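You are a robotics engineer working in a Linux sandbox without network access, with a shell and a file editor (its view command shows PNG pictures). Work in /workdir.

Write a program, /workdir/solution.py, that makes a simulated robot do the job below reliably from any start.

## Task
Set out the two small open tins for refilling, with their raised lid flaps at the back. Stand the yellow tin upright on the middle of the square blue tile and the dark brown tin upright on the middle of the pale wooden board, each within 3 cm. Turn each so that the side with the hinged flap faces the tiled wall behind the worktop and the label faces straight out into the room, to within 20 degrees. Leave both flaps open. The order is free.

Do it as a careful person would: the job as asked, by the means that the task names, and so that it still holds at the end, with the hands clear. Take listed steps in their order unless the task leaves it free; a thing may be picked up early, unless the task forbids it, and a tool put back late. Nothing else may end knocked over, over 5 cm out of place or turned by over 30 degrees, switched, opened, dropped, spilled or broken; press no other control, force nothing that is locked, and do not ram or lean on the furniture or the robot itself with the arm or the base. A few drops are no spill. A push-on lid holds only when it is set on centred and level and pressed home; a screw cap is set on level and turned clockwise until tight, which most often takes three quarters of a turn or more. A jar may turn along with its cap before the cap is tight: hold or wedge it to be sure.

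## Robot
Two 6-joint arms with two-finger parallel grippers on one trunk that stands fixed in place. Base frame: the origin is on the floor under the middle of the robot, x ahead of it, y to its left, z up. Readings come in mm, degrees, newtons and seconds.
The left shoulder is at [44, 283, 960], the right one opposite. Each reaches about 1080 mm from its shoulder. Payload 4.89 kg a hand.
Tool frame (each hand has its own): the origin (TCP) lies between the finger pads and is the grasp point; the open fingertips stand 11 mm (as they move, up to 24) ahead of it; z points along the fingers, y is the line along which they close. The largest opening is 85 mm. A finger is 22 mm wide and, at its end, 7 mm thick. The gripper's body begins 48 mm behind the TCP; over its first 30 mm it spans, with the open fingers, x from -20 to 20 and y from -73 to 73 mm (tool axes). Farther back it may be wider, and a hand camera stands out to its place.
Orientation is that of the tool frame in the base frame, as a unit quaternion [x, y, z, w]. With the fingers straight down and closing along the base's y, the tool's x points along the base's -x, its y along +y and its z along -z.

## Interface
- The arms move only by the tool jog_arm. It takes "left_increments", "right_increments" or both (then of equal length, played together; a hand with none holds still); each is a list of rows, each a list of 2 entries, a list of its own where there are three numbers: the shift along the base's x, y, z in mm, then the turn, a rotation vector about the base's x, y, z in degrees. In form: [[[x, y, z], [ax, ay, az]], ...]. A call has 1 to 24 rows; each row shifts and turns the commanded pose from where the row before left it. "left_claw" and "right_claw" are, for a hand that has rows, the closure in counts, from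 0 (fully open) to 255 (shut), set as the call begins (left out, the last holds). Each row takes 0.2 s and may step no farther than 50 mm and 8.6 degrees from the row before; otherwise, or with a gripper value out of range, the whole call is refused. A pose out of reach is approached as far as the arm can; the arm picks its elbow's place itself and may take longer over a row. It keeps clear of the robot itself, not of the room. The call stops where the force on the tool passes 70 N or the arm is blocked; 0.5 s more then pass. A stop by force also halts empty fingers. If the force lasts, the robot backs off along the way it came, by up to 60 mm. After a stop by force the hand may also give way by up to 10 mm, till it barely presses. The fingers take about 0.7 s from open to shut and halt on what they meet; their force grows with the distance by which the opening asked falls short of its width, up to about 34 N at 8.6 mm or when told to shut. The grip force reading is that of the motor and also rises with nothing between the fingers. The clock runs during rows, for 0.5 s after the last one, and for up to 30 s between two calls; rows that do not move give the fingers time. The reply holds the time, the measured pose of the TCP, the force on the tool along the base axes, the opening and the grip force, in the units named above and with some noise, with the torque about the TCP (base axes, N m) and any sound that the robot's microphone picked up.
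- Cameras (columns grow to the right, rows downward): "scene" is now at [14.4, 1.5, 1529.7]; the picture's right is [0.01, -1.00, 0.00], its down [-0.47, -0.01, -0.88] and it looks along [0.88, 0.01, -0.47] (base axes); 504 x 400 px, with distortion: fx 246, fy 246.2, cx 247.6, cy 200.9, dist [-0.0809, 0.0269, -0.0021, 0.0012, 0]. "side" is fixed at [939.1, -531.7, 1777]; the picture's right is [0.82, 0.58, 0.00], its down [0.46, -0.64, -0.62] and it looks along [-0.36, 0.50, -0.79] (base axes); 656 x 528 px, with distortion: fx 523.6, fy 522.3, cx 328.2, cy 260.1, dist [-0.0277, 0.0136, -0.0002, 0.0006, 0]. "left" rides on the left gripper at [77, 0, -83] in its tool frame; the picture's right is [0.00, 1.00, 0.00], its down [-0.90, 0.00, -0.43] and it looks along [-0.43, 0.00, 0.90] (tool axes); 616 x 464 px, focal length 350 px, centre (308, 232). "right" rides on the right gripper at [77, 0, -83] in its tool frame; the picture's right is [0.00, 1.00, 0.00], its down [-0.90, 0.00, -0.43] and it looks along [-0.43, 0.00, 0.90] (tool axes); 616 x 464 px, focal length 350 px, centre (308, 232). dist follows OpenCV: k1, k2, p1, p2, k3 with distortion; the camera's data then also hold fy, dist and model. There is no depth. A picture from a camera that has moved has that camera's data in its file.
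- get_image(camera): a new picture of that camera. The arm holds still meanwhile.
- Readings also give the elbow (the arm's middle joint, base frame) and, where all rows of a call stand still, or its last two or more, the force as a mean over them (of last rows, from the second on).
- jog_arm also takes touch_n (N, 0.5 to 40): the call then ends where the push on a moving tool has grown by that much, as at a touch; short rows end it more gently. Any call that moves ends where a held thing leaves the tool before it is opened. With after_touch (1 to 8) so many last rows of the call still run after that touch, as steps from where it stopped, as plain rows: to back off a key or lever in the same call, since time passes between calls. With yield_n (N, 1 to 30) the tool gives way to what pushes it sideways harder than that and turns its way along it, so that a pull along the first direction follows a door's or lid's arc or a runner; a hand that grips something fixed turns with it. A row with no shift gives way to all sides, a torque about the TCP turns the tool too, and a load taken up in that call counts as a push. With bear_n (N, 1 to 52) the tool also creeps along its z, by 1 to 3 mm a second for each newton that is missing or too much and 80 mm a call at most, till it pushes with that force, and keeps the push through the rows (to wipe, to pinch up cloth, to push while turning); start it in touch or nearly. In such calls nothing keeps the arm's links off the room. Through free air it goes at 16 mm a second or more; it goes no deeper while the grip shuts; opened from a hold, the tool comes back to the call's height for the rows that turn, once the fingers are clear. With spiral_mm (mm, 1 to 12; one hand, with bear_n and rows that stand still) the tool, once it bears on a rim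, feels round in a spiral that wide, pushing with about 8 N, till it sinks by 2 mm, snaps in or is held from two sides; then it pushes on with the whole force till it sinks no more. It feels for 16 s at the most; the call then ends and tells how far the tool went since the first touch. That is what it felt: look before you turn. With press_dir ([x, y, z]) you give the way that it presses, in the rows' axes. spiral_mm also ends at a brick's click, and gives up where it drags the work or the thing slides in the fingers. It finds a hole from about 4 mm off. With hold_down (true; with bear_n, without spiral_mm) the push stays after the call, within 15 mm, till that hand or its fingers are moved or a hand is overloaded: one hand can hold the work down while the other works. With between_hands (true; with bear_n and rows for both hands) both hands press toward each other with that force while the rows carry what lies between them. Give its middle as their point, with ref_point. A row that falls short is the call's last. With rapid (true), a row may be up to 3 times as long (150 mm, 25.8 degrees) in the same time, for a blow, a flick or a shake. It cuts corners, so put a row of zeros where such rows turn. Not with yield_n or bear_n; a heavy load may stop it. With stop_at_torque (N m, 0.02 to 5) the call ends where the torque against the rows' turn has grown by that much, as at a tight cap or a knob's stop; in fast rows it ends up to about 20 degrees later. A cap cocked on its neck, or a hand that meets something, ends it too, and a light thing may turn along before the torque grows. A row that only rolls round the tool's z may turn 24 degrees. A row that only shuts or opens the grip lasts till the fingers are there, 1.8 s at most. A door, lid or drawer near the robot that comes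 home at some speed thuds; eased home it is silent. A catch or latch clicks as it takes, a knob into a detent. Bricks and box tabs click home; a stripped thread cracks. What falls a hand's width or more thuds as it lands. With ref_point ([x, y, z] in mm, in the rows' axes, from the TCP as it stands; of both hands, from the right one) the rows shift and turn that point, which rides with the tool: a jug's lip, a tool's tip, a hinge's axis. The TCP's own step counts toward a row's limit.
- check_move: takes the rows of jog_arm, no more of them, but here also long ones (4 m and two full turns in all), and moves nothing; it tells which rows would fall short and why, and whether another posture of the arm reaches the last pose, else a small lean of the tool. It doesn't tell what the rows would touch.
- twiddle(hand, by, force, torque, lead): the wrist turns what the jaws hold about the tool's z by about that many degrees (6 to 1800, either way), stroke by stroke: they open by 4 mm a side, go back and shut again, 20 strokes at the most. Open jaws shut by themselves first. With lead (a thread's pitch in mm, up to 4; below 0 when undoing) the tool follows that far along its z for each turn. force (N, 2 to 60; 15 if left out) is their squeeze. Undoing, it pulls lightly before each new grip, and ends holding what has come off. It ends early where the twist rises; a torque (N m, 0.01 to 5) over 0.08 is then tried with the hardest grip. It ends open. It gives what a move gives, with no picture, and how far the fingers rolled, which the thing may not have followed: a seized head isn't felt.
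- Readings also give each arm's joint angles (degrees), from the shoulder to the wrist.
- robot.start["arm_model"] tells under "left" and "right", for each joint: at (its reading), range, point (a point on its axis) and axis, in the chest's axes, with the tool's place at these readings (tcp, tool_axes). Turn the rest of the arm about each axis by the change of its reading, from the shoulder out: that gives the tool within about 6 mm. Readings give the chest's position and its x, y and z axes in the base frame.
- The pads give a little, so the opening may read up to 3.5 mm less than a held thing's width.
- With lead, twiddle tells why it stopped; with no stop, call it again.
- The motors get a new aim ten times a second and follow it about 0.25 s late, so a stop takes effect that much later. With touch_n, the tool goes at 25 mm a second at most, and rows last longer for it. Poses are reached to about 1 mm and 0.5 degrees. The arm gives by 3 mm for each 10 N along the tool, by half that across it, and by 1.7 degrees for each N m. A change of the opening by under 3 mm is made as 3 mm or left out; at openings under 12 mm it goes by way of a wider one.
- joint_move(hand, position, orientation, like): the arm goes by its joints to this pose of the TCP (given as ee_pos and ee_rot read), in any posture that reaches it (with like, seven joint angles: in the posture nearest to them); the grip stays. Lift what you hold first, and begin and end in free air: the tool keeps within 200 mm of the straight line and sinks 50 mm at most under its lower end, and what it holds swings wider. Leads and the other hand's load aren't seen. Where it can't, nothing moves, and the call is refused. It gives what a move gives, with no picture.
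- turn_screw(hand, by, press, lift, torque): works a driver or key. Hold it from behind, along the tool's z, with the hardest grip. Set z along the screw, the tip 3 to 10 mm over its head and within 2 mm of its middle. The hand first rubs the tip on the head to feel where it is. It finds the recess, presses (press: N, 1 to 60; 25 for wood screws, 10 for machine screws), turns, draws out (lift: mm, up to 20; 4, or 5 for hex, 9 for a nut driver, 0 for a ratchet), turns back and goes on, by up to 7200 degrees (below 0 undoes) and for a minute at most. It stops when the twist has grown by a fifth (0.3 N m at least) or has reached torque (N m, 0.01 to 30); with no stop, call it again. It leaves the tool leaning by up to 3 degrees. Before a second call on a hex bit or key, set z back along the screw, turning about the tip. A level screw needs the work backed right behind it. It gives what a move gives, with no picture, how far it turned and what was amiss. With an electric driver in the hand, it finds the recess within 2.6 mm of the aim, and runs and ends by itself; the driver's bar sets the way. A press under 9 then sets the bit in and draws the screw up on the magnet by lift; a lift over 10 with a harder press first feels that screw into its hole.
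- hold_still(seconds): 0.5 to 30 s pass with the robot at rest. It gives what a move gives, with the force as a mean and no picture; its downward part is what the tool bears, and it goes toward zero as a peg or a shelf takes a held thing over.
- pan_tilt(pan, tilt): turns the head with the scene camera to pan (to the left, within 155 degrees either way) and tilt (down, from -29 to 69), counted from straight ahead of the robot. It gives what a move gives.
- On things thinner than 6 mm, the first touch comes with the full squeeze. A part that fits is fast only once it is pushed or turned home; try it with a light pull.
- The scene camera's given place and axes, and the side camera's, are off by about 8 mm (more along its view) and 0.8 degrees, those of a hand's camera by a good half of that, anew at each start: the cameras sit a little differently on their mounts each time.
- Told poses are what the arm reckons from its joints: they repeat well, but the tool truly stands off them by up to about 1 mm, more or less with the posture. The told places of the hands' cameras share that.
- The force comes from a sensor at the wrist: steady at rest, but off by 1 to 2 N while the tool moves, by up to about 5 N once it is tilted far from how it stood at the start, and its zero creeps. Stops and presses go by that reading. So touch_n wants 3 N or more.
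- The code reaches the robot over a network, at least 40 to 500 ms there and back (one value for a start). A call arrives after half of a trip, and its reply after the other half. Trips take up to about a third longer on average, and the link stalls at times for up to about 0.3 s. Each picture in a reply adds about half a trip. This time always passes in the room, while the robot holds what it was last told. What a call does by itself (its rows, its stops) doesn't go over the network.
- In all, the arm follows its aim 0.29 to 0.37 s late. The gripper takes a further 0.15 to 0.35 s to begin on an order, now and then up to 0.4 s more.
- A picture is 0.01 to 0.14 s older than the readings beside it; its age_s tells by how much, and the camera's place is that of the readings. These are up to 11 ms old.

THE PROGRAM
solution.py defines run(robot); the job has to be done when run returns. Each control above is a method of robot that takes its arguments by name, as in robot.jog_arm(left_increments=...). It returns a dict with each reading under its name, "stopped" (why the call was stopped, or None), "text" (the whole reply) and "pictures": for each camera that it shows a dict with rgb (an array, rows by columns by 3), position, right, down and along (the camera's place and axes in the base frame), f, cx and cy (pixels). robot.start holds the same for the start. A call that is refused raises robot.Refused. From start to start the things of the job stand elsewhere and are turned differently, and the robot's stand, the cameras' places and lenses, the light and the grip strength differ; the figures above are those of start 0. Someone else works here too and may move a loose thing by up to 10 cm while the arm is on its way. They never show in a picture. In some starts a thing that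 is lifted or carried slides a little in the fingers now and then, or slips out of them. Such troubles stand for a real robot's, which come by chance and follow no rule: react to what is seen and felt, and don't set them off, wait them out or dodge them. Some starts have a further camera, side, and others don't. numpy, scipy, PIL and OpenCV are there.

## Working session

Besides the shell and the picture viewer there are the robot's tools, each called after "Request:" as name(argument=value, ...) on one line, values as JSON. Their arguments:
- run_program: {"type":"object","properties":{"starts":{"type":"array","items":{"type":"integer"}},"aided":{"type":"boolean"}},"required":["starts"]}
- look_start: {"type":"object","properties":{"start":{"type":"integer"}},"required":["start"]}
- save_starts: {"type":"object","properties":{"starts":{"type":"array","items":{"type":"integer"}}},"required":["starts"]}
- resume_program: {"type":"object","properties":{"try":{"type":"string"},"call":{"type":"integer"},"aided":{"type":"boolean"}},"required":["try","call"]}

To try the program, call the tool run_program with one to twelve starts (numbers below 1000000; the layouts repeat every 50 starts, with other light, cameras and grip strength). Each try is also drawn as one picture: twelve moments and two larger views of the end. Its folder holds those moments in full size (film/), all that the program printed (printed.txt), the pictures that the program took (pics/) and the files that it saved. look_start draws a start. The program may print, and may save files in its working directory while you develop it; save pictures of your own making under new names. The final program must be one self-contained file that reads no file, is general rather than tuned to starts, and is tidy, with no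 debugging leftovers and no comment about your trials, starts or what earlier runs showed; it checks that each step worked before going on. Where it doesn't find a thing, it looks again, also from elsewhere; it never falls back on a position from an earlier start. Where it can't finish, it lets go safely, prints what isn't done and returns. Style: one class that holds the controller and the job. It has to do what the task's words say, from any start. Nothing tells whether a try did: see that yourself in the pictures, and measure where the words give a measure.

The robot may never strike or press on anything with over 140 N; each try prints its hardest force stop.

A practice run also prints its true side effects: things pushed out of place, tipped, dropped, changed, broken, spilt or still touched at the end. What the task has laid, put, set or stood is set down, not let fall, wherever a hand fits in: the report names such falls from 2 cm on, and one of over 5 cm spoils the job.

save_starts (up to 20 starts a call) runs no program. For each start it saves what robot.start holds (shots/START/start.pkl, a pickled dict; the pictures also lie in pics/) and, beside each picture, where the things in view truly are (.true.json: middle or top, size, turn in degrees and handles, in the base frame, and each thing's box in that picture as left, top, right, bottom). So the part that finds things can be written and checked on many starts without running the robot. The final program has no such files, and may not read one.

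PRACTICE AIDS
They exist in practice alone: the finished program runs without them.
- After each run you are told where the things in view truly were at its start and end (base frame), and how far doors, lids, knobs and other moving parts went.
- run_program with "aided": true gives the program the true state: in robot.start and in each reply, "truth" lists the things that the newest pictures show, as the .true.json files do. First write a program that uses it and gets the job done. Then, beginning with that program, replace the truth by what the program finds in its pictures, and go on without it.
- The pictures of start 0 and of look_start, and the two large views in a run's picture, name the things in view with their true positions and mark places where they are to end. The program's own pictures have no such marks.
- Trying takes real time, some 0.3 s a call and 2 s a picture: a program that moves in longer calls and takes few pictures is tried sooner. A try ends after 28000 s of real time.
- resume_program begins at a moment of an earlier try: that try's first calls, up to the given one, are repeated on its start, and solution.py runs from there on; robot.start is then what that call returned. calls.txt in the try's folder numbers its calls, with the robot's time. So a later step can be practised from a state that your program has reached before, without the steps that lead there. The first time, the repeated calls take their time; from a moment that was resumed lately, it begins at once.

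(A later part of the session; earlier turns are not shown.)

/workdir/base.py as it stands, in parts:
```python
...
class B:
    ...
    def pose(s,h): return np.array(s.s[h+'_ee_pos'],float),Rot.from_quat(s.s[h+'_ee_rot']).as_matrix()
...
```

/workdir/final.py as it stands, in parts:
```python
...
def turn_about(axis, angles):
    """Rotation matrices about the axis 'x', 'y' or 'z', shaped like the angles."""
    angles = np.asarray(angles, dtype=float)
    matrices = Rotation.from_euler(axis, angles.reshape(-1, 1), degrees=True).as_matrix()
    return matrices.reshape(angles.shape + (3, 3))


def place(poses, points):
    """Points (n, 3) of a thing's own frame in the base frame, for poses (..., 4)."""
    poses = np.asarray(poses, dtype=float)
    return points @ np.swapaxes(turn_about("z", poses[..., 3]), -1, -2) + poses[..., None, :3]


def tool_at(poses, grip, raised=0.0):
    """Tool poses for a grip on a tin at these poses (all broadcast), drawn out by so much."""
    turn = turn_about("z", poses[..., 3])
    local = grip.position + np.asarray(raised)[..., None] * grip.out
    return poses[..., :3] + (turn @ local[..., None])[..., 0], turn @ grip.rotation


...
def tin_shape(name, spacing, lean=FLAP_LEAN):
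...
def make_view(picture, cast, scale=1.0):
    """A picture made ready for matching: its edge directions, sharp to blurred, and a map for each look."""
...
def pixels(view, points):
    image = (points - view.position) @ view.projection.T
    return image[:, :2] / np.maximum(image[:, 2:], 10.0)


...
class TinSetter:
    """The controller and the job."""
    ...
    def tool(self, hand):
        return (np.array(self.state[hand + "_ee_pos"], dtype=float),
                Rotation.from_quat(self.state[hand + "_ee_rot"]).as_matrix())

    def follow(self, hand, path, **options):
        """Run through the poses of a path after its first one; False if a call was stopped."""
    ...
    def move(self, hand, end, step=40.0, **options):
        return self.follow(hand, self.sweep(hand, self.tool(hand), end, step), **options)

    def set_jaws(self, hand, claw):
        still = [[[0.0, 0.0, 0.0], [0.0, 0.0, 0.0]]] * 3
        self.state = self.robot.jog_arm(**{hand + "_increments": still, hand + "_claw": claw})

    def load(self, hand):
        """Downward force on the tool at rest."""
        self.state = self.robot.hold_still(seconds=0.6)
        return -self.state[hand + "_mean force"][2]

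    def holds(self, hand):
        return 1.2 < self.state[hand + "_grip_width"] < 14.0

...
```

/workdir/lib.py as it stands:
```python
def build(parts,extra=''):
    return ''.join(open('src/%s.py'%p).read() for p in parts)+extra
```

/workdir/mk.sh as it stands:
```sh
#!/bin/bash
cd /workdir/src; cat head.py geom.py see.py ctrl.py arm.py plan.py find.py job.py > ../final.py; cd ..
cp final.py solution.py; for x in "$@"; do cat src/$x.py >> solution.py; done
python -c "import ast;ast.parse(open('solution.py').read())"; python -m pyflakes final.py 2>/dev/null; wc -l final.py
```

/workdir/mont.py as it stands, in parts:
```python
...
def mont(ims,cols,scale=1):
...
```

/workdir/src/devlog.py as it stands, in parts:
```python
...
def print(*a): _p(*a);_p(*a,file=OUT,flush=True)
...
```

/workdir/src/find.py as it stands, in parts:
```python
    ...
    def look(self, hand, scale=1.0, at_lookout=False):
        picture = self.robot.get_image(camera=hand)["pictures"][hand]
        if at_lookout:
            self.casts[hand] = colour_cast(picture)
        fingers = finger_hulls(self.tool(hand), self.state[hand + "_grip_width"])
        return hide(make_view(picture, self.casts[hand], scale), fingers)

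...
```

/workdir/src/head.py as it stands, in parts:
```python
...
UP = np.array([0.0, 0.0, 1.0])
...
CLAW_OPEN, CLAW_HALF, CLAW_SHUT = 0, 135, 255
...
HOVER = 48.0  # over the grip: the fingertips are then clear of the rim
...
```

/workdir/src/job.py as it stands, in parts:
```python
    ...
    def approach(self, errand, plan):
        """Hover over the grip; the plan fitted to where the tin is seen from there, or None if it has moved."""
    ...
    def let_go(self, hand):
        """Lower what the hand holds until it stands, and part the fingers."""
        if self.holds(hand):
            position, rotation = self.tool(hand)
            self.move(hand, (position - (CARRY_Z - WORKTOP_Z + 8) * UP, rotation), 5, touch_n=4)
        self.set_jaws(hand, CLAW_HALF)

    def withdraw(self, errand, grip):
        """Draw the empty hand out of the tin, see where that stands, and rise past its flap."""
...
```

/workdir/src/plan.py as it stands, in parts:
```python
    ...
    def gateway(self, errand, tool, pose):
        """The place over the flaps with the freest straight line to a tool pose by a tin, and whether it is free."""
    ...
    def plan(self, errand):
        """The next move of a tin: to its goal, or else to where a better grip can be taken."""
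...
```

View /workdir/runs/010_start13/film.png

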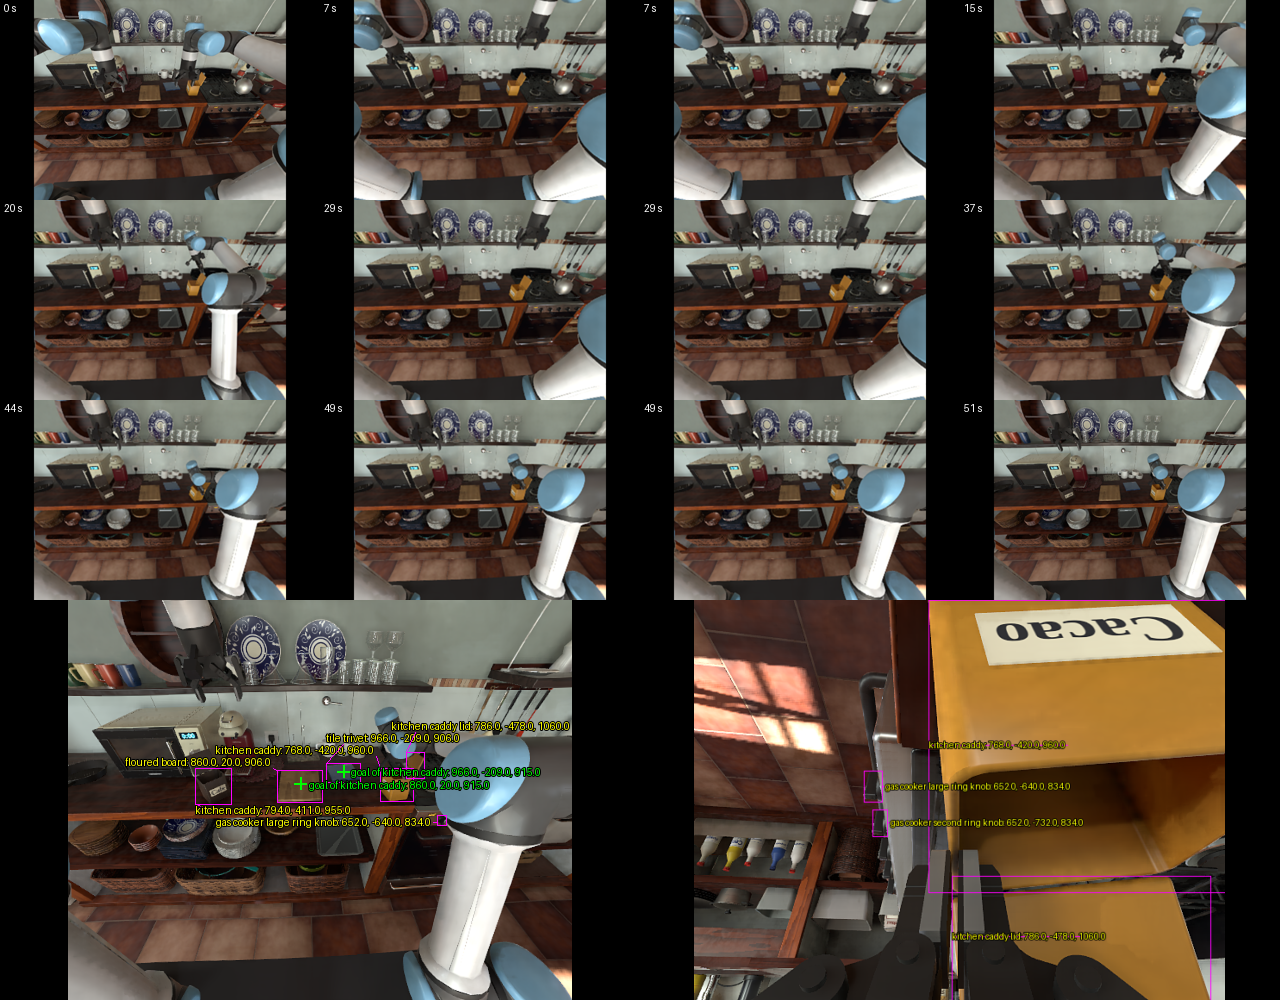

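```bash
cd /workdir && ls runs/010_start13 runs/010_start13/pics; cat runs/010_start13/pics/*true* 2>/dev/null | head -c 1500; cat mont.py; ls
```

```text
runs/010_start13:
calls.txt
film
film.png
pics
printed.txt
solution.py

runs/010_start13/pics:
036_right.json
036_right.png
import cv2,numpy as np,sys
def mont(ims,cols,scale=1):
    h=max(i.shape[0] for i in ims);w=max(i.shape[1] for i in ims)
    rows=(len(ims)+cols-1)//cols
    o=np.zeros((rows*h,cols*w,3),np.uint8)
    for k,i in enumerate(ims):
        o[k//cols*h:k//cols*h+i.shape[0],k%cols*w:k%cols*w+i.shape[1]]=i
    if scale!=1:o=cv2.resize(o,None,fx=scale,fy=scale,interpolation=cv2.INTER_AREA if scale<1 else cv2.INTER_CUBIC)
    return o
base.py
data.py
dev.txt
dv.py
final.py
geo.py
lib.py
loads.py
m1.py
mk.sh
mont.py
pics
plantest.py
runs
shots
solution.py
src
src_v1
src_v2
start0
t1.py
t10.py
t11.py
t12.py
t2.py
t3.py
t4.py
t5.py
t6.py
t7.py
t8.py
t9.py
tab.py
v
```

```bash
cd /workdir && cat > src/dev_carry.py <<'E'


# ---- data collection: staged carry with pictures
def _tag(self, errand, plan, what):
    self.look(errand.hand, scale=0.5)
    LOG[-1].update(what=what, grip=tuple(plan.grip), tin=errand.tin, cast=self.casts[errand.hand], lean=self.leans[errand.tin])
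    position, rotation = self.tool(errand.hand)
    turn = rotation @ plan.grip.rotation.T
    mid = position - turn @ plan.grip.position + 55*UP
    t = [x for x in LOG[-1]['truth'] or [] if x['name']=='kitchen caddy']
    if t:
        x = min(t, key=lambda x: np.linalg.norm(x['centre']-mid))
        dev('INHAND', what, ((x['centre']-mid) @ turn).round(), 'tilt', x['tilt'], 'torque', self.state[errand.hand+'_torque'])
def pick_up(self, errand, plan):
    hand, start = errand.hand, self.things[errand.tin]
    pinch = tool_at(start, plan.grip)
    self.move(hand, tool_at(start, plan.grip, HOVER), 15)
    self.move(hand, pinch, 10, touch_n=5)
    if np.linalg.norm(self.tool(hand)[0] - pinch[0]) > 8:
        return False
    tare = self.load(hand)
    self.set_jaws(hand, CLAW_SHUT)
    if not self.holds(hand): return False
    _tag(self, errand, plan, 'pinch')
    ok = self.move(hand, tool_at(plan.route[0], plan.grip), 12)
    d = self.load(hand) - tare
    dev('LOAD', round(d, 2))
    if not (ok and self.holds(hand)): return False
    _tag(self, errand, plan, 'lift')
    return d > 1.9
def shift_tin(self, errand, plan):
    hand = errand.hand
    fitted = self.approach(errand, plan)
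    if fitted is None:
        print(f"The hand did not meet the {errand.tin} where it was seen; looking again.")
        self.move(hand, self.gateway(errand, self.tool(hand), self.things[errand.tin])[0], 25)
        return
    ok = pick_up(self, errand, fitted)
    for first in range(0, len(fitted.route) - 1, 6):
        ok = ok and self.follow(hand, tool_at(fitted.route[first:first + 7], fitted.grip), touch_n=5) and self.holds(hand)
        if ok: _tag(self, errand, plan, 'carry')
    if not ok: print(f"The {errand.tin} did not stay in the fingers; looking again.")
    self.let_go(hand)
    self.withdraw(errand, fitted.grip)
TinSetter.shift_tin = shift_tin
E
./mk.sh devlog dev_carry
```

```text
799 final.py
```

Request:
run_program(starts=[13,18,25,6,1,16,3,22], aided=true)

```text
start 13: the program ran to its end; ended at 347 s after 183 calls; force stops 0; side effects: none; picture: runs/011_start13/film.png
truly, at the start (base frame, mm): kitchen caddy middle [794.0, 411.0, 955.0], turned -47.0 degrees; floured board middle [860.0, 20.0, 906.0], turned 180.0 degrees; kitchen caddy middle [848.0, -399.0, 955.0], turned 178.0 degrees; tile trivet middle [966.0, -209.0, 906.0], turned -81.0 degrees; kitchen caddy lid middle [846.0, -459.0, 1056.0], turned to 105.0 degrees (shut 0.0, open 105.0)
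truly, at the end (base frame, mm): kitchen caddy middle [864.0, 21.0, 967.0], turned -90.0 degrees; floured board middle [860.0, 20.0, 906.0], turned 180.0 degrees; kitchen caddy middle [978.0, -197.0, 967.0], turned -90.0 degrees; tile trivet middle [966.0, -209.0, 906.0], turned -81.0 degrees
truly, parts that move: kitchen caddy lid turns from 0 (shut) to 105 (open) degrees: 105 at the start, 105 to 105 on the way, 105 at the end; kitchen caddy lid turns from 0 (shut) to 105 (open) degrees: 105 at the start, 105 to 105 on the way, 105 at the end; capsule coffee machine power button slides from 0 (shut) to 4 (open) mm: -0 at the start, -0 to -0 on the way, -0 at the end; capsule coffee machine brew lever turns from -24 (shut) to 24 (open) degrees: -24 at the start, -24 to -24 on the way, -24 at the end; microwave time dial turns from 0 (shut) to 330 (open) degrees: 0 at the start, 0 to 0 on the way, 0 at the end; capsule coffee machine lid turns from 0 (shut) to 80 (open) degrees: -0 at the start, -0 to -0 on the way, -0 at the end; microwave start button slides from 0 (shut) to 2 (open) mm: -0 at the start, -0 to -0 on the way, -0 at the end; kitchen caddy lid turns from 0 (shut) to 105 (open) degrees: 105 at the start, 105 to 105 on the way, 105 at the end
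The hand did not meet the yellow tin where it was seen; looking again.
The hand did not meet the yellow tin where it was seen; looking again.
The hand did not meet the yellow tin where it was seen; looking again.
The hand did not meet the yellow tin where it was seen; looking again.
The hand did not meet the yellow tin where it was seen; looking again.
The hand did not meet the yellow tin where it was seen; looking again.
The hand did not meet the yellow tin where it was seen; looking again.
The hand did not meet the yellow tin where it was seen; looking again.
The hand did not meet the yellow tin where it was seen; looking again.
The hand did not meet the yellow tin where it was seen; looking again.
The hand did not meet the yellow tin where it was seen; looking again.
The hand did not meet the yellow tin where it was seen; looking again.
The hand did not meet the yellow tin where it was seen; looking again.
Not done: the yellow tin on the tile; it stands 25 mm from the middle and is turned by 1 degrees.
Done: the brown tin stands on the board.

start 18: the program ran to its end; ended at 161 s after 101 calls; force stops 0; side effects: none; picture: runs/011_start18/film.png
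truly, at the start (base frame, mm): kitchen caddy middle [689.0, 325.0, 955.0], turned -106.0 degrees; floured board middle [810.0, 20.0, 906.0], turned 180.0 degrees; kitchen caddy middle [911.0, -242.0, 955.0], turned 94.0 degrees; tile trivet middle [727.0, -213.0, 906.0], turned -175.0 degrees; kitchen caddy lid middle [746.0, 308.0, 1056.0], turned to 105.0 degrees (shut 0.0, open 105.0); kitchen caddy lid middle [852.0, -247.0, 1056.0], turned to 105.0 degrees (shut 0.0, open 105.0); capsule coffee machine brew lever middle [913.0, 311.0, 1123.0], turned to -24.0 degrees (shut -24.0, open 24.0); capsule coffee machine power button middle [921.0, 377.0, 1128.0], slid to -0.0 (shut 0.0, open 4.0)
truly, at the end (base frame, mm): kitchen caddy middle [809.0, 21.0, 967.0], turned -90.0 degrees; floured board middle [810.0, 20.0, 906.0], turned 180.0 degrees; kitchen caddy middle [725.0, -219.0, 967.0], turned -90.0 degrees; tile trivet middle [727.0, -213.0, 906.0], turned -175.0 degrees; kitchen caddy lid middle [782.0, -219.0, 1068.0], turned to 102.3 degrees (shut 0.0, open 105.0); capsule coffee machine brew lever middle [913.0, 311.0, 1123.0], turned to -24.0 degrees (shut -24.0, open 24.0)
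truly, parts that move: kitchen caddy lid turns from 0 (shut) to 105 (open) degrees: 105 at the start, 105 to 105 on the way, 105 at the end; kitchen caddy lid turns from 0 (shut) to 105 (open) degrees: 105 at the start, 105 to 105 on the way, 105 at the end; capsule coffee machine brew lever turns from -24 (shut) to 24 (open) degrees: -24 at the start, -24 to -24 on the way, -24 at the end; capsule coffee machine power button slides from 0 (shut) to 4 (open) mm: -0 at the start, -0 to -0 on the way, -0 at the end; microwave time dial turns from 0 (shut) to 330 (open) degrees: 0 at the start, 0 to 0 on the way, 0 at the end; capsule coffee machine lid turns from 0 (shut) to 80 (open) degrees: -0 at the start, -0 to -0 on the way, -0 at the end; kitchen caddy lid turns from 0 (shut) to 105 (open) degrees: 105 at the start, 105 to 105 on the way, 105 at the end; kitchen caddy lid turns from 0 (shut) to 105 (open) degrees: 105 at the start, 105 to 105 on the way, 105 at the end
Done: the yellow tin stands on the tile.
Done: the brown tin stands on the board.

start 25: the program ran to its end; ended at 197 s after 113 calls; force stops 0; side effects: none; picture: runs/011_start25/film.png
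truly, at the start (base frame, mm): kitchen caddy middle [761.0, 337.0, 955.0], turned 75.0 degrees; floured board middle [860.0, 20.0, 906.0], turned 180.0 degrees; kitchen caddy middle [838.0, -417.0, 955.0], turned 100.0 degrees; tile trivet middle [986.0, -185.0, 906.0], turned 175.0 degrees; kitchen caddy lid middle [779.0, -427.0, 1056.0], turned to 105.0 degrees (shut 0.0, open 105.0); kitchen caddy lid middle [704.0, 352.0, 1056.0], turned to 105.0 degrees (shut 0.0, open 105.0); gas cooker oven lamp button middle [659.0, -555.0, 822.0], slid to -0.0 (shut 0.0, open 4.0)
truly, at the end (base frame, mm): kitchen caddy middle [858.0, 22.0, 967.0], turned -90.0 degrees; floured board middle [860.0, 20.0, 906.0], turned 180.0 degrees; kitchen caddy middle [989.0, -181.0, 967.0], turned -91.0 degrees; tile trivet middle [986.0, -185.0, 906.0], turned 175.0 degrees
truly, parts that move: kitchen caddy lid turns from 0 (shut) to 105 (open) degrees: 105 at the start, 105 to 105 on the way, 105 at the end; kitchen caddy lid turns from 0 (shut) to 105 (open) degrees: 105 at the start, 105 to 105 on the way, 105 at the end; gas cooker oven lamp button slides from 0 (shut) to 4 (open) mm: -0 at the start, -0 to -0 on the way, -0 at the end; capsule coffee machine brew lever turns from -24 (shut) to 24 (open) degrees: -24 at the start, -24 to -24 on the way, -24 at the end; capsule coffee machine power button slides from 0 (shut) to 4 (open) mm: -0 at the start, -0 to -0 on the way, -0 at the end; microwave time dial turns from 0 (shut) to 330 (open) degrees: 0 at the start, 0 to 0 on the way, 0 at the end; capsule coffee machine lid turns from 0 (shut) to 80 (open) degrees: -0 at the start, -0 to -0 on the way, -0 at the end; gas cooker large ring knob turns from 0 (shut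) to 160 (open) degrees: 0 at the start, 0 to 0 on the way, 0 at the end
Done: the yellow tin stands on the tile.
Done: the brown tin stands on the board.

start 6: the program ran to its end; ended at 202 s after 121 calls; force stops 0; side effects: none; picture: runs/011_start6/film.png
truly, at the start (base frame, mm): kitchen caddy middle [768.0, 343.0, 955.0], turned 84.0 degrees; floured board middle [860.0, 20.0, 906.0], turned 180.0 degrees; kitchen caddy middle [784.0, -438.0, 955.0], turned -78.0 degrees; tile trivet middle [996.0, -282.0, 906.0], turned 115.0 degrees; kitchen caddy lid middle [709.0, 349.0, 1056.0], turned to 105.0 degrees (shut 0.0, open 105.0); kitchen caddy lid middle [842.0, -426.0, 1056.0], turned to 105.0 degrees (shut 0.0, open 105.0)
truly, at the end (base frame, mm): kitchen caddy middle [854.0, 31.0, 967.0], turned -90.0 degrees; floured board middle [860.0, 20.0, 906.0], turned 180.0 degrees; kitchen caddy middle [992.0, -290.0, 967.0], turned -90.0 degrees; tile trivet middle [996.0, -282.0, 906.0], turned 115.0 degrees
truly, parts that move: kitchen caddy lid turns from 0 (shut) to 105 (open) degrees: 105 at the start, 105 to 105 on the way, 105 at the end; kitchen caddy lid turns from 0 (shut) to 105 (open) degrees: 105 at the start, 105 to 105 on the way, 105 at the end; capsule coffee machine brew lever turns from -24 (shut) to 24 (open) degrees: -24 at the start, -24 to -24 on the way, -24 at the end; capsule coffee machine power button slides from 0 (shut) to 4 (open) mm: -0 at the start, -0 to -0 on the way, -0 at the end; microwave time dial turns from 0 (shut) to 330 (open) degrees: 0 at the start, 0 to 0 on the way, 0 at the end; capsule coffee machine lid turns from 0 (shut) to 80 (open) degrees: -0 at the start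, -0 to -0 on the way, -0 at the end; gas cooker oven lamp button slides from 0 (shut) to 4 (open) mm: -0 at the start, -0 to -0 on the way, -0 at the end; gas cooker large ring knob turns from 0 (shut) to 160 (open) degrees: -0 at the start, -0 to -0 on the way, -0 at the end
The brown tin did not stay in the fingers; looking again.
The hand did not meet the brown tin where it was seen; looking again.
The brown tin did not stay in the fingers; looking again.
Done: the yellow tin stands on the tile.
Done: the brown tin stands on the board.

start 1: the program ran to its end; ended at 209 s after 119 calls; force stops 0; side effects: none; picture: runs/011_start1/film.png
truly, at the start (base frame, mm): kitchen caddy middle [756.0, 375.0, 955.0], turned -167.0 degrees; floured board middle [860.0, 20.0, 906.0], turned 180.0 degrees; kitchen caddy middle [889.0, -444.0, 955.0], turned -91.0 degrees; tile trivet middle [920.0, -209.0, 906.0], turned 79.0 degrees; kitchen caddy lid middle [770.0, 317.0, 1056.0], turned to 105.0 degrees (shut 0.0, open 105.0); kitchen caddy lid middle [948.0, -445.0, 1056.0], turned to 105.0 degrees (shut 0.0, open 105.0); gas cooker oven lamp button middle [659.0, -555.0, 822.0], slid to -0.0 (shut 0.0, open 4.0)
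truly, at the end (base frame, mm): kitchen caddy middle [856.0, 19.0, 967.0], turned -90.0 degrees; floured board middle [860.0, 20.0, 906.0], turned 180.0 degrees; kitchen caddy middle [917.0, -214.0, 967.0], turned -91.0 degrees; tile trivet middle [920.0, -209.0, 906.0], turned 79.0 degrees
truly, parts that move: kitchen caddy lid turns from 0 (shut) to 105 (open) degrees: 105 at the start, 105 to 105 on the way, 105 at the end; kitchen caddy lid turns from 0 (shut) to 105 (open) degrees: 105 at the start, 105 to 105 on the way, 105 at the end; gas cooker oven lamp button slides from 0 (shut) to 4 (open) mm: -0 at the start, -0 to -0 on the way, -0 at the end; kitchen caddy lid turns from 0 (shut) to 105 (open) degrees: 105 at the start, 102.2 to 105 on the way, 102.4 at the end; capsule coffee machine power button slides from 0 (shut) to 4 (open) mm: -0 at the start, -0 to -0 on the way, -0 at the end; capsule coffee machine brew lever turns from -24 (shut) to 24 (open) degrees: -24 at the start, -24 to -24 on the way, -24 at the end; microwave time dial turns from 0 (shut) to 330 (open) degrees: 0 at the start, 0 to 0 on the way, 0 at the end; capsule coffee machine lid turns from 0 (shut) to 80 (open) degrees: -0 at the start, -0 to -0 on the way, -0 at the end
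The hand did not meet the yellow tin where it was seen; looking again.
The brown tin did not stay in the fingers; looking again.
The brown tin did not stay in the fingers; looking again.
Done: the yellow tin stands on the tile.
Done: the brown tin stands on the board.

start 16: the program ran to its end; ended at 149 s after 99 calls; force stops 0; side effects: none; picture: runs/011_start16/film.png
truly, at the start (base frame, mm): kitchen caddy middle [766.0, 193.0, 955.0], turned 122.0 degrees; floured board middle [824.0, -16.0, 906.0], turned -179.0 degrees; kitchen caddy middle [751.0, -383.0, 955.0], turned -131.0 degrees; tile trivet middle [958.0, -338.0, 906.0], turned -131.0 degrees; kitchen caddy lid middle [796.0, -422.0, 1056.0], turned to 105.0 degrees (shut 0.0, open 105.0)
truly, at the end (base frame, mm): kitchen caddy middle [814.0, -23.0, 967.0], turned -90.0 degrees; floured board middle [824.0, -16.0, 906.0], turned -179.0 degrees; kitchen caddy middle [950.0, -340.0, 967.0], turned -90.0 degrees; tile trivet middle [958.0, -338.0, 906.0], turned -131.0 degrees
truly, parts that move: kitchen caddy lid turns from 0 (shut) to 105 (open) degrees: 105 at the start, 102.7 to 105 on the way, 102.7 at the end; kitchen caddy lid turns from 0 (shut) to 105 (open) degrees: 105 at the start, 105 to 105 on the way, 105 at the end; kitchen caddy lid turns from 0 (shut) to 105 (open) degrees: 105 at the start, 105 to 105 on the way, 105 at the end; capsule coffee machine brew lever turns from -24 (shut) to 24 (open) degrees: -24 at the start, -24 to -24 on the way, -24 at the end; capsule coffee machine power button slides from 0 (shut) to 4 (open) mm: -0 at the start, -0 to -0 on the way, -0 at the end; capsule coffee machine lid turns from 0 (shut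) to 80 (open) degrees: -0 at the start, -0 to -0 on the way, -0 at the end; gas cooker oven lamp button slides from 0 (shut) to 4 (open) mm: -0 at the start, -0 to -0 on the way, -0 at the end; gas cooker large ring knob turns from 0 (shut) to 160 (open) degrees: -0 at the start, -0 to -0 on the way, -0 at the end
The brown tin did not stay in the fingers; looking again.
Done: the yellow tin stands on the tile.
Done: the brown tin stands on the board.

start 3: the program ran to its end; ended at 142 s after 101 calls; force stops 0; side effects: none; picture: runs/011_start3/film.png
truly, at the start (base frame, mm): kitchen caddy middle [752.0, 276.0, 955.0], turned 22.0 degrees; floured board middle [810.0, 20.0, 906.0], turned 180.0 degrees; kitchen caddy middle [909.0, -391.0, 955.0], turned 96.0 degrees; tile trivet middle [751.0, -205.0, 906.0], turned 137.0 degrees; kitchen caddy lid middle [850.0, -397.0, 1056.0], turned to 105.0 degrees (shut 0.0, open 105.0); kitchen caddy lid middle [730.0, 331.0, 1056.0], turned to 105.0 degrees (shut 0.0, open 105.0); gas cooker oven lamp button middle [609.0, -555.0, 822.0], slid to -0.0 (shut 0.0, open 4.0); gas cooker large ring knob middle [602.0, -640.0, 834.0], turned to 0.0 degrees (shut 0.0, open 160.0)
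truly, at the end (base frame, mm): kitchen caddy middle [806.0, 18.0, 967.0], turned -90.0 degrees; floured board middle [810.0, 20.0, 906.0], turned 180.0 degrees; kitchen caddy middle [749.0, -207.0, 967.0], turned -90.0 degrees; tile trivet middle [751.0, -205.0, 906.0], turned 137.0 degrees; kitchen caddy lid middle [809.0, -208.0, 1068.0], turned to 104.9 degrees (shut 0.0, open 105.0); capsule coffee machine brew lever middle [913.0, 311.0, 1123.0], turned to -24.0 degrees (shut -24.0, open 24.0)
truly, parts that move: kitchen caddy lid turns from 0 (shut) to 105 (open) degrees: 105 at the start, 105 to 105 on the way, 105 at the end; kitchen caddy lid turns from 0 (shut) to 105 (open) degrees: 105 at the start, 105 to 105 on the way, 105 at the end; gas cooker oven lamp button slides from 0 (shut) to 4 (open) mm: -0 at the start, -0 to -0 on the way, -0 at the end; gas cooker large ring knob turns from 0 (shut) to 160 (open) degrees: 0 at the start, 0 to 0 on the way, 0 at the end; capsule coffee machine brew lever turns from -24 (shut) to 24 (open) degrees: -24 at the start, -24 to -24 on the way, -24 at the end; capsule coffee machine power button slides from 0 (shut) to 4 (open) mm: -0 at the start, -0 to -0 on the way, -0 at the end; capsule coffee machine lid turns from 0 (shut) to 80 (open) degrees: -0 at the start, -0 to -0 on the way, -0 at the end; microwave time dial turns from 0 (shut) to 330 (open) degrees: 0 at the start, 0 to 0 on the way, 0 at the end
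Done: the yellow tin stands on the tile.
Done: the brown tin stands on the board.

start 22: the program ran to its end; ended at 168 s after 107 calls; force stops 0; side effects: none; picture: runs/011_start22/film.png
truly, at the start (base frame, mm): kitchen caddy middle [778.0, 397.0, 955.0], turned -112.0 degrees; floured board middle [806.0, 44.0, 906.0], turned -58.0 degrees; kitchen caddy middle [969.0, -372.0, 955.0], turned 101.0 degrees; tile trivet middle [800.0, -259.0, 906.0], turned 100.0 degrees
truly, at the end (base frame, mm): kitchen caddy middle [801.0, 41.0, 967.0], turned -91.0 degrees; floured board middle [806.0, 44.0, 906.0], turned -58.0 degrees; kitchen caddy middle [802.0, -270.0, 967.0], turned -90.0 degrees; tile trivet middle [800.0, -259.0, 906.0], turned 100.0 degrees; kitchen caddy lid middle [861.0, -269.0, 1068.0], turned to 104.8 degrees (shut 0.0, open 105.0); kitchen caddy lid middle [860.0, 40.0, 1068.0], turned to 105.0 degrees (shut 0.0, open 105.0)
truly, parts that move: kitchen caddy lid turns from 0 (shut) to 105 (open) degrees: 105 at the start, 104.8 to 105 on the way, 104.8 at the end; capsule coffee machine power button slides from 0 (shut) to 4 (open) mm: -0 at the start, -0 to -0 on the way, -0 at the end; capsule coffee machine brew lever turns from -24 (shut) to 24 (open) degrees: -24 at the start, -24 to -24 on the way, -24 at the end; microwave time dial turns from 0 (shut) to 330 (open) degrees: 0 at the start, 0 to 0 on the way, 0 at the end; capsule coffee machine lid turns from 0 (shut) to 80 (open) degrees: -0 at the start, -0 to -0 on the way, -0 at the end; microwave start button slides from 0 (shut) to 2 (open) mm: -0 at the start, -0 to -0 on the way, -0 at the end; kitchen caddy lid turns from 0 (shut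) to 105 (open) degrees: 105 at the start, 105 to 105 on the way, 105 at the end; gas cooker oven lamp button slides from 0 (shut) to 4 (open) mm: -0 at the start, -0 to -0 on the way, -0 at the end
The hand did not meet the brown tin where it was seen; looking again.
Done: the yellow tin stands on the tile.
Done: the brown tin stands on the board.
```

```bash
cd /workdir && grep -v jog_arm runs/011_start13/dev.txt | cut -c1-200 | sed -n 10,75p
```

```text
      fit yellow tin 1 64350 [ 852. -403.  906.  -92.] 15.0 s 0.82 m 0.11 w 0.82
    pic 3 ('kitc', [794.0, 411.0, 955.0], -47.0, 0) ('kitc', [848.0, -399.0, 955.0], 178.0, 0)
      fit yellow tin 2 64350 [ 849. -403.  906.  -92.] 15.0 s 0.79 m 0.17 w 0.76
      fit tile 2 35100 [ 973. -204.  900.    9.] None s 0.92 m 0.53 w 0.92
      fit yellow tin 2 1 [ 852. -403.  900.  -92.] 15.0 s 0.76 m 0.76 w 0.71
CHECK yellow tin it stands 233 mm from the middle and is turned by 92 degrees [ 851.75 -402.9   900.    -92.08] [ 973.26 -203.55  900.      8.7 ] 15.0
PLAN yellow tin (19, array([  6., -52.,  98.]), array([ 0.5 ,  0.  , -0.87]), array([ 973., -204.,  912.,    0.]))
    pic 4 ('kitc', [794.0, 411.0, 955.0], -47.0, 0) ('kitc', [848.0, -399.0, 955.0], 178.0, 0)
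      fit yellow tin 1 9801 [ 851. -396.  900.  -94.] 15.0 s 0.44 m 0.10 w 0.44
    hold_still right 0 {'seconds': 0.6} t 28.9 [798.4, -398.2, 997.6] F [0.54, 0.91, 0.85] w 40.0 
    pic 5 ('kitc', [794.0, 411.0, 955.0], -47.0, 0) ('kitc', [849.0, -402.0, 955.0], 175.0, 0)
INHAND pinch [ 6. -0.  1.] tilt 0 torque [-0.14, 0.08, 0.0]
    hold_still right 0 {'seconds': 0.6} t 34.7 [798.9, -398.1, 1042.1] F [0.38, 0.67, -1.85] w 3.2 
LOAD 2.7
    pic 6 ('kitc', [794.0, 411.0, 955.0], -47.0, 0) ('kitc', [850.0, -402.0, 999.0], 176.0, 0)
INHAND lift [ 6. -1. -0.] tilt 0 torque [-0.02, 0.16, 0.01]
    pic 7 ('kitc', [794.0, 411.0, 955.0], -47.0, 0) ('kitc', [821.0, -354.0, 999.0], -162.0, 1)
INHAND carry [ 5. -0. -1.] tilt 1 torque [-0.1, 0.13, 0.0]
    pic 8 ('kitc', [794.0, 411.0, 955.0], -47.0, 0) ('kitc', [823.0, -282.0, 999.0], -129.0, 0)
INHAND carry [ 5. -1.  0.] tilt 0 torque [-0.07, 0.1, 0.02]
    pic 9 ('kitc', [794.0, 411.0, 955.0], -47.0, 0) ('kitc', [825.0, -210.0, 999.0], -96.0, 1)
INHAND carry [ 6. -0.  0.] tilt 1 torque [-0.06, 0.02, 0.06]
    pic 10
    pic 11
    pic 12
      fit yellow tin 1 9801 [ 953. -198.  912.   -4.] 15.0 s 0.43 m 0.16 w 0.43
    pic 13 ('kitc', [794.0, 411.0, 955.0], -47.0, 0) ('kitc', [978.0, -197.0, 967.0], -90.0, 0)
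      fit worktop front 1 1953 [ 686. -198.  900.    0.] None s 0.93 m 0.53 w 0.93
      fit yellow tin 1 64350 [1000. -189.  906.    0.] 15.0 s 0.78 m 0.27 w 0.78
    pic 14
      fit yellow tin 2 64350 [ 992. -192.  906.    0.] 15.0 s 0.74 m 0.24 w 0.70
      fit tile 2 35100 [ 969. -212.  900.   10.] None s 0.66 m 0.39 w 0.64
      fit yellow tin 2 1 [ 987. -193.  912.    0.] 15.0 s 0.77 m 0.77 w 0.73
CHECK yellow tin it stands 26 mm from the middle and is turned by 0 degrees [ 986.91 -193.1   912.      0.5 ] [ 968.58 -212.15  900.      9.9 ] 15.0
PLAN yellow tin (10, array([  6., -52.,  98.]), array([ 0.5 ,  0.  , -0.87]), array([ 969., -212.,  912.,    0.]))
    pic 15
      fit yellow tin 1 9801 [ 958. -196.  912.   -2.] 15.0 s 0.48 m 0.25 w 0.48
The hand did not meet the yellow tin where it was seen; looking again.
    pic 16 ('kitc', [794.0, 411.0, 955.0], -47.0, 0) ('kitc', [978.0, -197.0, 967.0], -90.0, 0)
      fit worktop front 1 1953 [ 686. -205.  900.    0.] None s 0.94 m 0.50 w 0.94
      fit yellow tin 1 64350 [ 998. -189.  906.    1.] 15.0 s 0.81 m 0.27 w 0.81
    pic 17
      fit yellow tin 2 64350 [ 991. -192.  906.    1.] 15.0 s 0.75 m 0.25 w 0.68
      fit tile 2 35100 [ 968. -211.  900.    9.] None s 0.65 m 0.43 w 0.62
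      fit yellow tin 2 1 [ 987. -194.  912.    0.] 15.0 s 0.78 m 0.78 w 0.72
CHECK yellow tin it stands 25 mm from the middle and is turned by 0 degrees [ 986.53 -193.94  912.      0.25] [ 968.23 -211.22  900.      8.87] 15.0
PLAN yellow tin (10, array([  6., -52.,  98.]), array([ 0.5 ,  0.  , -0.87]), array([ 968., -211.,  912.,    0.]))
    pic 18
      fit yellow tin 1 9801 [ 958. -195.  912.   -2.] 15.0 s 0.45 m 0.17 w 0.45
The hand did not meet the yellow tin where it was seen; looking again.
    pic 19 ('kitc', [794.0, 411.0, 955.0], -47.0, 0) ('kitc', [978.0, -197.0, 967.0], -90.0, 0)
      fit worktop front 1 1953 [ 686. -198.  900.    0.] None s 0.93 m 0.58 w 0.93
      fit yellow tin 1 64350 [1000. -190.  906.    1.] 15.0 s 0.81 m 0.28 w 0.81
    pic 20
      fit yellow tin 2 64350 [ 992. -193.  906.    0.] 15.0 s 0.76 m 0.26 w 0.71
      fit tile 2 35100 [ 968. -212.  900.    9.] None s 0.66 m 0.39 w 0.64
      fit yellow tin 2 1 [ 988. -194.  912.   -0.] 15.0 s 0.80 m 0.80 w 0.74
CHECK yellow tin it stands 27 mm from the middle and is turned by 0 degrees [ 987.89 -194.11  912.     -0.01] [ 967.79 -212.22  900.      8.7 ] 15.0
PLAN yellow tin (10, array([  6., -52.,  98.]), array([ 0.5 ,  0.  , -0.87]), array([ 968., -212.,  912.,    0.]))
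    pic 21
      fit yellow tin 1 9801 [ 957. -196.  912.   -2.] 15.0 s 0.46 m 0.19 w 0.46
The hand did not meet the yellow tin where it was seen; looking again.
    pic 22 ('kitc', [794.0, 411.0, 955.0], -47.0, 0) ('kitc', [978.0, -197.0, 967.0], -90.0, 0)
      fit worktop front 1 1953 [ 686. -198.  900.    0.] None s 0.94 m 0.51 w 0.94
      fit yellow tin 1 64350 [ 996. -190.  906.    0.] 15.0 s 0.80 m 0.29 w 0.80
    pic 23
```

```bash
cd /workdir && for s in 13 18 25 6 1 16 3 22; do echo == $s; grep -E "INHAND|LOAD|left the tool|PLAN" runs/011_start$s/dev.txt | sed -e 's/INHAND //; s/torque.*//; s/.*left the tool.*/LEFT/; s/PLAN \(.\).*/\nPLAN \1/; s/carry//; s/tilt /t/; s/\.\([] ]\)/\1/g; s/  */ /g' | tr '\n' '|' | sed 's/||/\n/g' | uniq; echo; done
```

```text
== 13
|PLAN y|pinch [ 6 -0 1] t0 |LOAD 2.7|lift [ 6 -1 -0] t0 | [ 5 -0 -1] t1 | [ 5 -1 0] t0 | [ 6 -0 0] t1 
PLAN y
PLAN b|pinch [-2 0 -1] t0 |LOAD 2.83|lift [-2 0 -2] t1 | [-1 1 -1] t1 | [-2 1 -1] t1 | [-2 0 -1] t1 | [-2 1 -1] t1 |

== 18
|PLAN y|LOAD 2.1| [-1 -6 -5] t3 | [-1 -6 -4] t3 
PLAN y|pinch [ 0 -1 1] t0 |LOAD 2.88|lift [-0 -1 -0] t0 | [-0 -2 -0] t1 | [-1 -0 0] t0 
PLAN b|pinch [-1 6 -0] t0 |LOAD 3.85|lift [-0 6 -1] t0 | [-1 6 -0] t0 | [-1 6 -1] t0 | [-1 6 -1] t0 | [ 0 6 -4] t1 |

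== 25
|PLAN y|pinch [-1 -7 -0] t0 |LOAD 3.62| [-1 -7 -1] t0 | [-0 -8 -5] t2 | [-1 -6 -5] t1 | [-1 -7 -4] t2 | [-1 -7 -4] t1 
PLAN y|pinch [-5 -0 0] t0 |LOAD 2.42|lift [-6 -1 -0] t0 | [-6 -1 0] t0 | [-6 -0 0] t1 
PLAN b|pinch [-1 2 -0] t0 |LOAD 3.13|lift [-1 2 -1] t0 | [0 2 0] t1 | [-1 1 -0] t0 | [-1 1 -0] t1 | [-1 1 -0] t0 | [-1 1 -1] t0 | [ 0 1 -0] t1 |

== 6
|PLAN y|pinch [ 2 -2 -1] t0 |LOAD 2.37|lift [ 2 -1 -0] t1 | [ 2 -1 -0] t0 | [ 2 -1 -1] t0 
PLAN b|pinch [-0 4 0] t0 |LEFT|LOAD 0.67
PLAN b
PLAN b|pinch [-0 4 -1] t0 |LOAD 2.98|lift [-0 4 -1] t1 |LEFT
PLAN b|pinch [-3 0 0] t0 |LOAD 2.82|lift [-3 1 0] t1 | [-3 1 -0] t0 | [-2 1 -6] t1 | [-3 1 -7] t1 | [-3 0 -6] t1 | [-3 1 -7] t1 |

== 1
|PLAN y
PLAN y|LOAD 2.73| [-2 0 -8] t2 | [-2 0 -8] t2 
PLAN b|pinch [1 7 0] t0 |LEFT|LOAD 0.78
PLAN b|pinch [1 6 0] t0 |LOAD 0.37
PLAN b|pinch [1 6 0] t0 |LOAD 3.12|lift [ 0 6 -1] t0 | [-0 4 -6] t2 | [-0 4 -7] t2 | [-0 4 -7] t2 | [ -2 3 -12] t4 |

== 16
|PLAN y|pinch [-6 -0 -0] t0 |LOAD 3.39|lift [ -4 2 -28] t2 | [ -4 1 -29] t2 | [ -4 2 -29] t2 
PLAN b|pinch [-0 -2 -0] t0 |LOAD 2.68|lift [-0 -3 -1] t1 | [-1 -3 -1] t0 | [ 0 -3 -5] t1 | [-1 -3 -6] t0 | [-1 -3 -6] t1 | [ -1 -3 -13] t0 | [ -1 -2 -12] t0 
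PLAN b|pinch [-1 3 -0] t0 |LOAD 0.1|lift [ -1 8 -33] t0 |

== 3
|PLAN y|LOAD 2.4
PLAN y|pinch [-0 -4 -0] t0 |LOAD 2.8|lift [-1 -4 -0] t0 | [-1 -4 -0] t0 | [-1 -3 -0] t0 
PLAN b|pinch [-1 -1 1] t0 |LOAD 2.83|lift [-1 -1 0] t0 | [-1 -1 -3] t1 | [-2 -1 -3] t0 | [-0 -1 -3] t1 | [-2 -1 -2] t0 |

== 22
|PLAN y|LOAD 2.51| [ -3 18 -12] t10 
PLAN y|pinch [-0 -6 0] t0 |LOAD 2.83|lift [-2 -5 -1] t1 | [-0 -5 -0] t1 | [-1 -5 -0] t1 | [-1 -5 -0] t1 | [-1 -5 -0] t1 
PLAN b
PLAN b|pinch [-1 -2 0] t0 |LOAD 2.94|lift [-1 -2 -0] t1 | [-1 -2 -0] t1 | [-0 -1 -1] t1 | [-1 -2 0] t0 |
```

```bash
cd /workdir && cat dv.py data.py; cat > u1.py <<'E'
import pickle,numpy as np,cv2
from final import *
from mont import mont
def draw(p,pose,name,col=(0,255,0),im=None):
    im=np.ascontiguousarray(p['rgb'][...,::-1]).copy() if im is None else im
    v=make_view(p,np.ones(3,np.float32))
    s=tin_shape(name,12); n=len(s.tangents)
    pts=place(np.array(pose,float),s.points[:n]); nn=s.normals[:n]@turn_about('z',pose[3]).T
    ok=((v.position-pts)*nn).sum(1)>0
    for u in pixels(v,pts[ok]): cv2.circle(im,tuple(np.int32(u)),2,col,-1)
    return im
if __name__=='__main__':
    L=pickle.load(open('runs/011_start13/log.pkl','rb'))
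    a=draw(L[15],[978,-197,912,0],'yellow tin'); a=draw(L[15],[958,-196,912,-2],'yellow tin',(0,0,255),a)
    b=draw(L[4],[848,-399,900,-92],'yellow tin'); b=draw(L[4],[851,-396,900,-94],'yellow tin',(0,0,255),b)
    cv2.imwrite('v/u1.png',mont([L[15]['rgb'][...,::-1],a,L[4]['rgb'][...,::-1],b],2))
E
python u1.py
```

```text
from lib import *;exec(build(['head','geom','see']))
from data import *
from mont import mont
import time,sys
np.set_printoptions(precision=2,suppress=True,linewidth=200)
def toolof(p):
    r=p['read'];h=p['cam'];return np.array(r[h+'_ee_pos']),Rotation.from_quat(r[h+'_ee_rot']).as_matrix()
def V(p,scale=1.):
    return hide(make_view(p,p['cast'],scale),finger_hulls(toolof(p),p['read'][p['cam']+'_grip_width']))
def image(p,v):
    im=cv2.resize(p['rgb'][...,::-1],v.free.shape[::-1]);im=np.clip(255*(im/255.)**.7,0,255).astype(np.uint8)
    im[v.free==0]=im[v.free==0]//2+np.uint8([80,0,0]);return im
def draw(v,shape,pose,im,c):
    pts=place(pose,shape.points.astype(float))[:len(shape.tangents)];n=shape.normals[:len(shape.tangents)]@turn_about('z',pose[3]).T
    for u in pixels(v,pts[((v.position-pts)*n).sum(1)>0]): cv2.circle(im,tuple(int(a) for a in u.round()),1,c,-1)

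import data
_logs=data.logs
def logs(pat='runs/007_start*'):
    for d,L in _logs(pat):
        C={}
        for p in L:
            if p['tag']=='far' or (p['tag']=='survey' and p['cam']!='scene'): C[p['cam']]=colour_cast(p)
            p['cast']=C.get(p['cam'],np.ones(3,np.float32))
        yield d,L
data.logs=logs
import pickle,glob,numpy as np
def wrap(a): return (a+180)%360-180
def truth(ts):
    o={}
    tins=[x for x in ts if x['name']=='kitchen caddy']
    P=lambda x,k:np.array([x['centre'][0],x['centre'][1],x['centre'][2]-x['size'][2]/2,wrap(x['yaw']+k)])
    for x in ts:
        if x['name']=='tile trivet': o['tile']=P(x,0)
        if x['name']=='floured board': o['board']=P(x,0)
        if x['name']=='kitchen caddy':
            n='brown tin' if (x['centre'][1]==max(t['centre'][1] for t in tins) if len(tins)>1 else x['centre'][1]>-100) else 'yellow tin'
            o[n]=P(x,90);o[n+' tilt']=x['tilt']
        if 'lamp' in x['name']: o['front']=x['centre'][0]+26
        if 'lever' in x['name'] and 'brew' in x['name']: o['front']=x['centre'][0]-278
    return o
def surveys(pat='runs/00[56]_start*'):
    for d in sorted(glob.glob(pat)):
        L=pickle.load(open(d+'/log.pkl','rb'))
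        S=[p for p in L if p['tag']=='survey']
        for k in range(0,len(S),3):
            t={}
            for p in S[k:k+3]: t.update(truth(p['truth']))
            yield d[5:]+'/%d'%(k//3),{p['cam']:p for p in S[k:k+3]},t
def logs(pat='runs/007_start*'):
    for d in sorted(glob.glob(pat),key=lambda s:(s[:9],int(s.split('start')[1]))):
        yield d[5:],pickle.load(open(d+'/log.pkl','rb'))
def triples(pat='runs/007_start*'):
    for d,L in logs(pat):
        n=0
        for k,p in enumerate(L):
            if p['tag']=='far':
                t={}
                for q in L[:k+3]:
                    u=truth(q['truth']);t.update(u)
                yield '%s/%d'%(d,n),p['cam'],L[k:k+3],t;n+=1
```

View /workdir/v/u1.png

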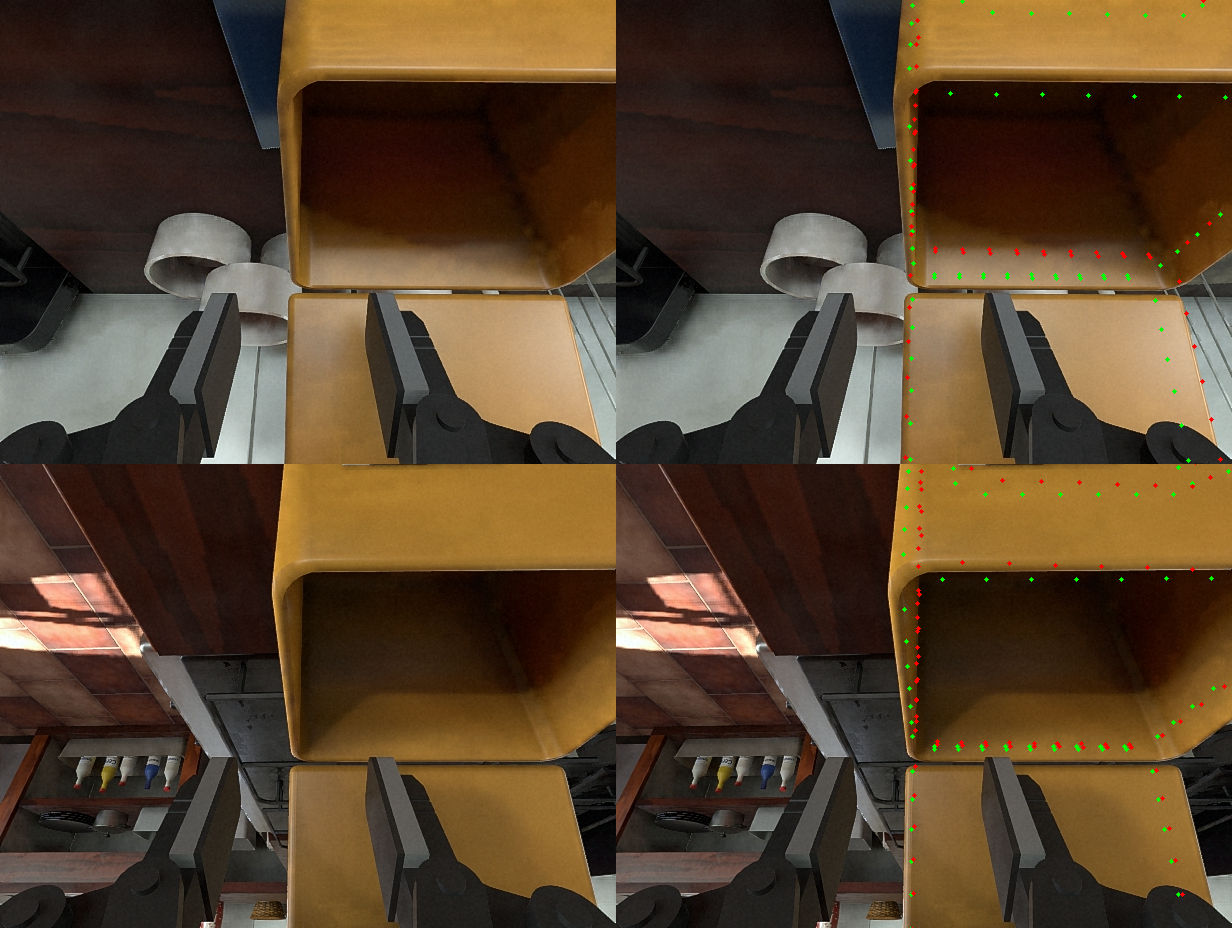

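```bash
cd /workdir && cat > u2.py <<'E'
import pickle,numpy as np,cv2
from final import *
from mont import mont
ims=[]
for s in (13,18,25,6,1,16):
    L=pickle.load(open(f'runs/011_start{s}/log.pkl','rb'))
    for p in (L[0],L[2]):
        r=p['read'];h=p['cam'];R=Rotation.from_quat(r[h+'_ee_rot']).as_matrix();t=np.array(r[h+'_ee_pos'])
        print(s,h,((np.array(p['position'])-t)@R).round(1),(np.array(p['along'])@R).round(3),p['f'],p['cx'],p['cy'],p['rgb'].shape,r[h+'_grip_width'])
        im=np.ascontiguousarray(p['rgb'][...,::-1]).copy();im=np.uint8(255*(im/255.)**.6)
        v=make_view(p,np.ones(3,np.float32));w=r[h+'_grip_width']/2
        for sd in (1,-1):
            pts=np.array([[x,sd*(w+y),z] for x in (11,-11) for y in (0,7) for z in (11,-26)])@R.T+t
            for u in pixels(v,pts): cv2.circle(im,tuple(np.int32(u)),2,(0,0,255),-1)
        ims.append(im[int(len(im)*.52):])
cv2.imwrite('v/u2.png',mont(ims,2))
E
python u2.py
```

```text
13 left [ 76.6  -1.1 -82.9] [-0.434 -0.     0.901] 349.6 308.0 232.0 (464, 616, 3) 85.3
13 right [ 76.1  -0.5 -83.8] [-0.432  0.001  0.902] 349.6 308.0 232.0 (464, 616, 3) 85.3
18 left [ 78.2   0.7 -83.3] [-0.431 -0.001  0.902] 349.6 308.0 232.0 (464, 616, 3) 85.2
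18 right [ 76.8  -0.3 -83.8] [-0.43  -0.001  0.903] 349.6 308.0 232.0 (464, 616, 3) 85.2
25 left [ 76.2  -0.9 -83.5] [-0.43  -0.     0.903] 349.6 308.0 232.0 (464, 616, 3) 85.3
25 right [ 75.6   0.  -83.8] [-0.429  0.     0.903] 349.6 308.0 232.0 (464, 616, 3) 85.3
6 left [ 76.3  -1.6 -83. ] [-0.432  0.003  0.902] 349.6 308.0 232.0 (464, 616, 3) 85.2
6 right [ 76.3  -0.1 -83.8] [-0.431  0.001  0.902] 349.6 308.0 232.0 (464, 616, 3) 85.2
1 left [ 78.2  -1.  -83.3] [-0.432 -0.001  0.902] 349.6 308.0 232.0 (464, 616, 3) 85.1
1 right [ 75.8  -0.  -83.7] [-0.43  -0.004  0.903] 349.6 308.0 232.0 (464, 616, 3) 85.1
16 left [ 76.6  -1.  -83.5] [-0.432 -0.001  0.902] 349.6 308.0 232.0 (464, 616, 3) 85.1
16 right [ 76.3  -0.7 -83.3] [-0.432 -0.001  0.902] 349.6 308.0 232.0 (464, 616, 3) 85.1
```

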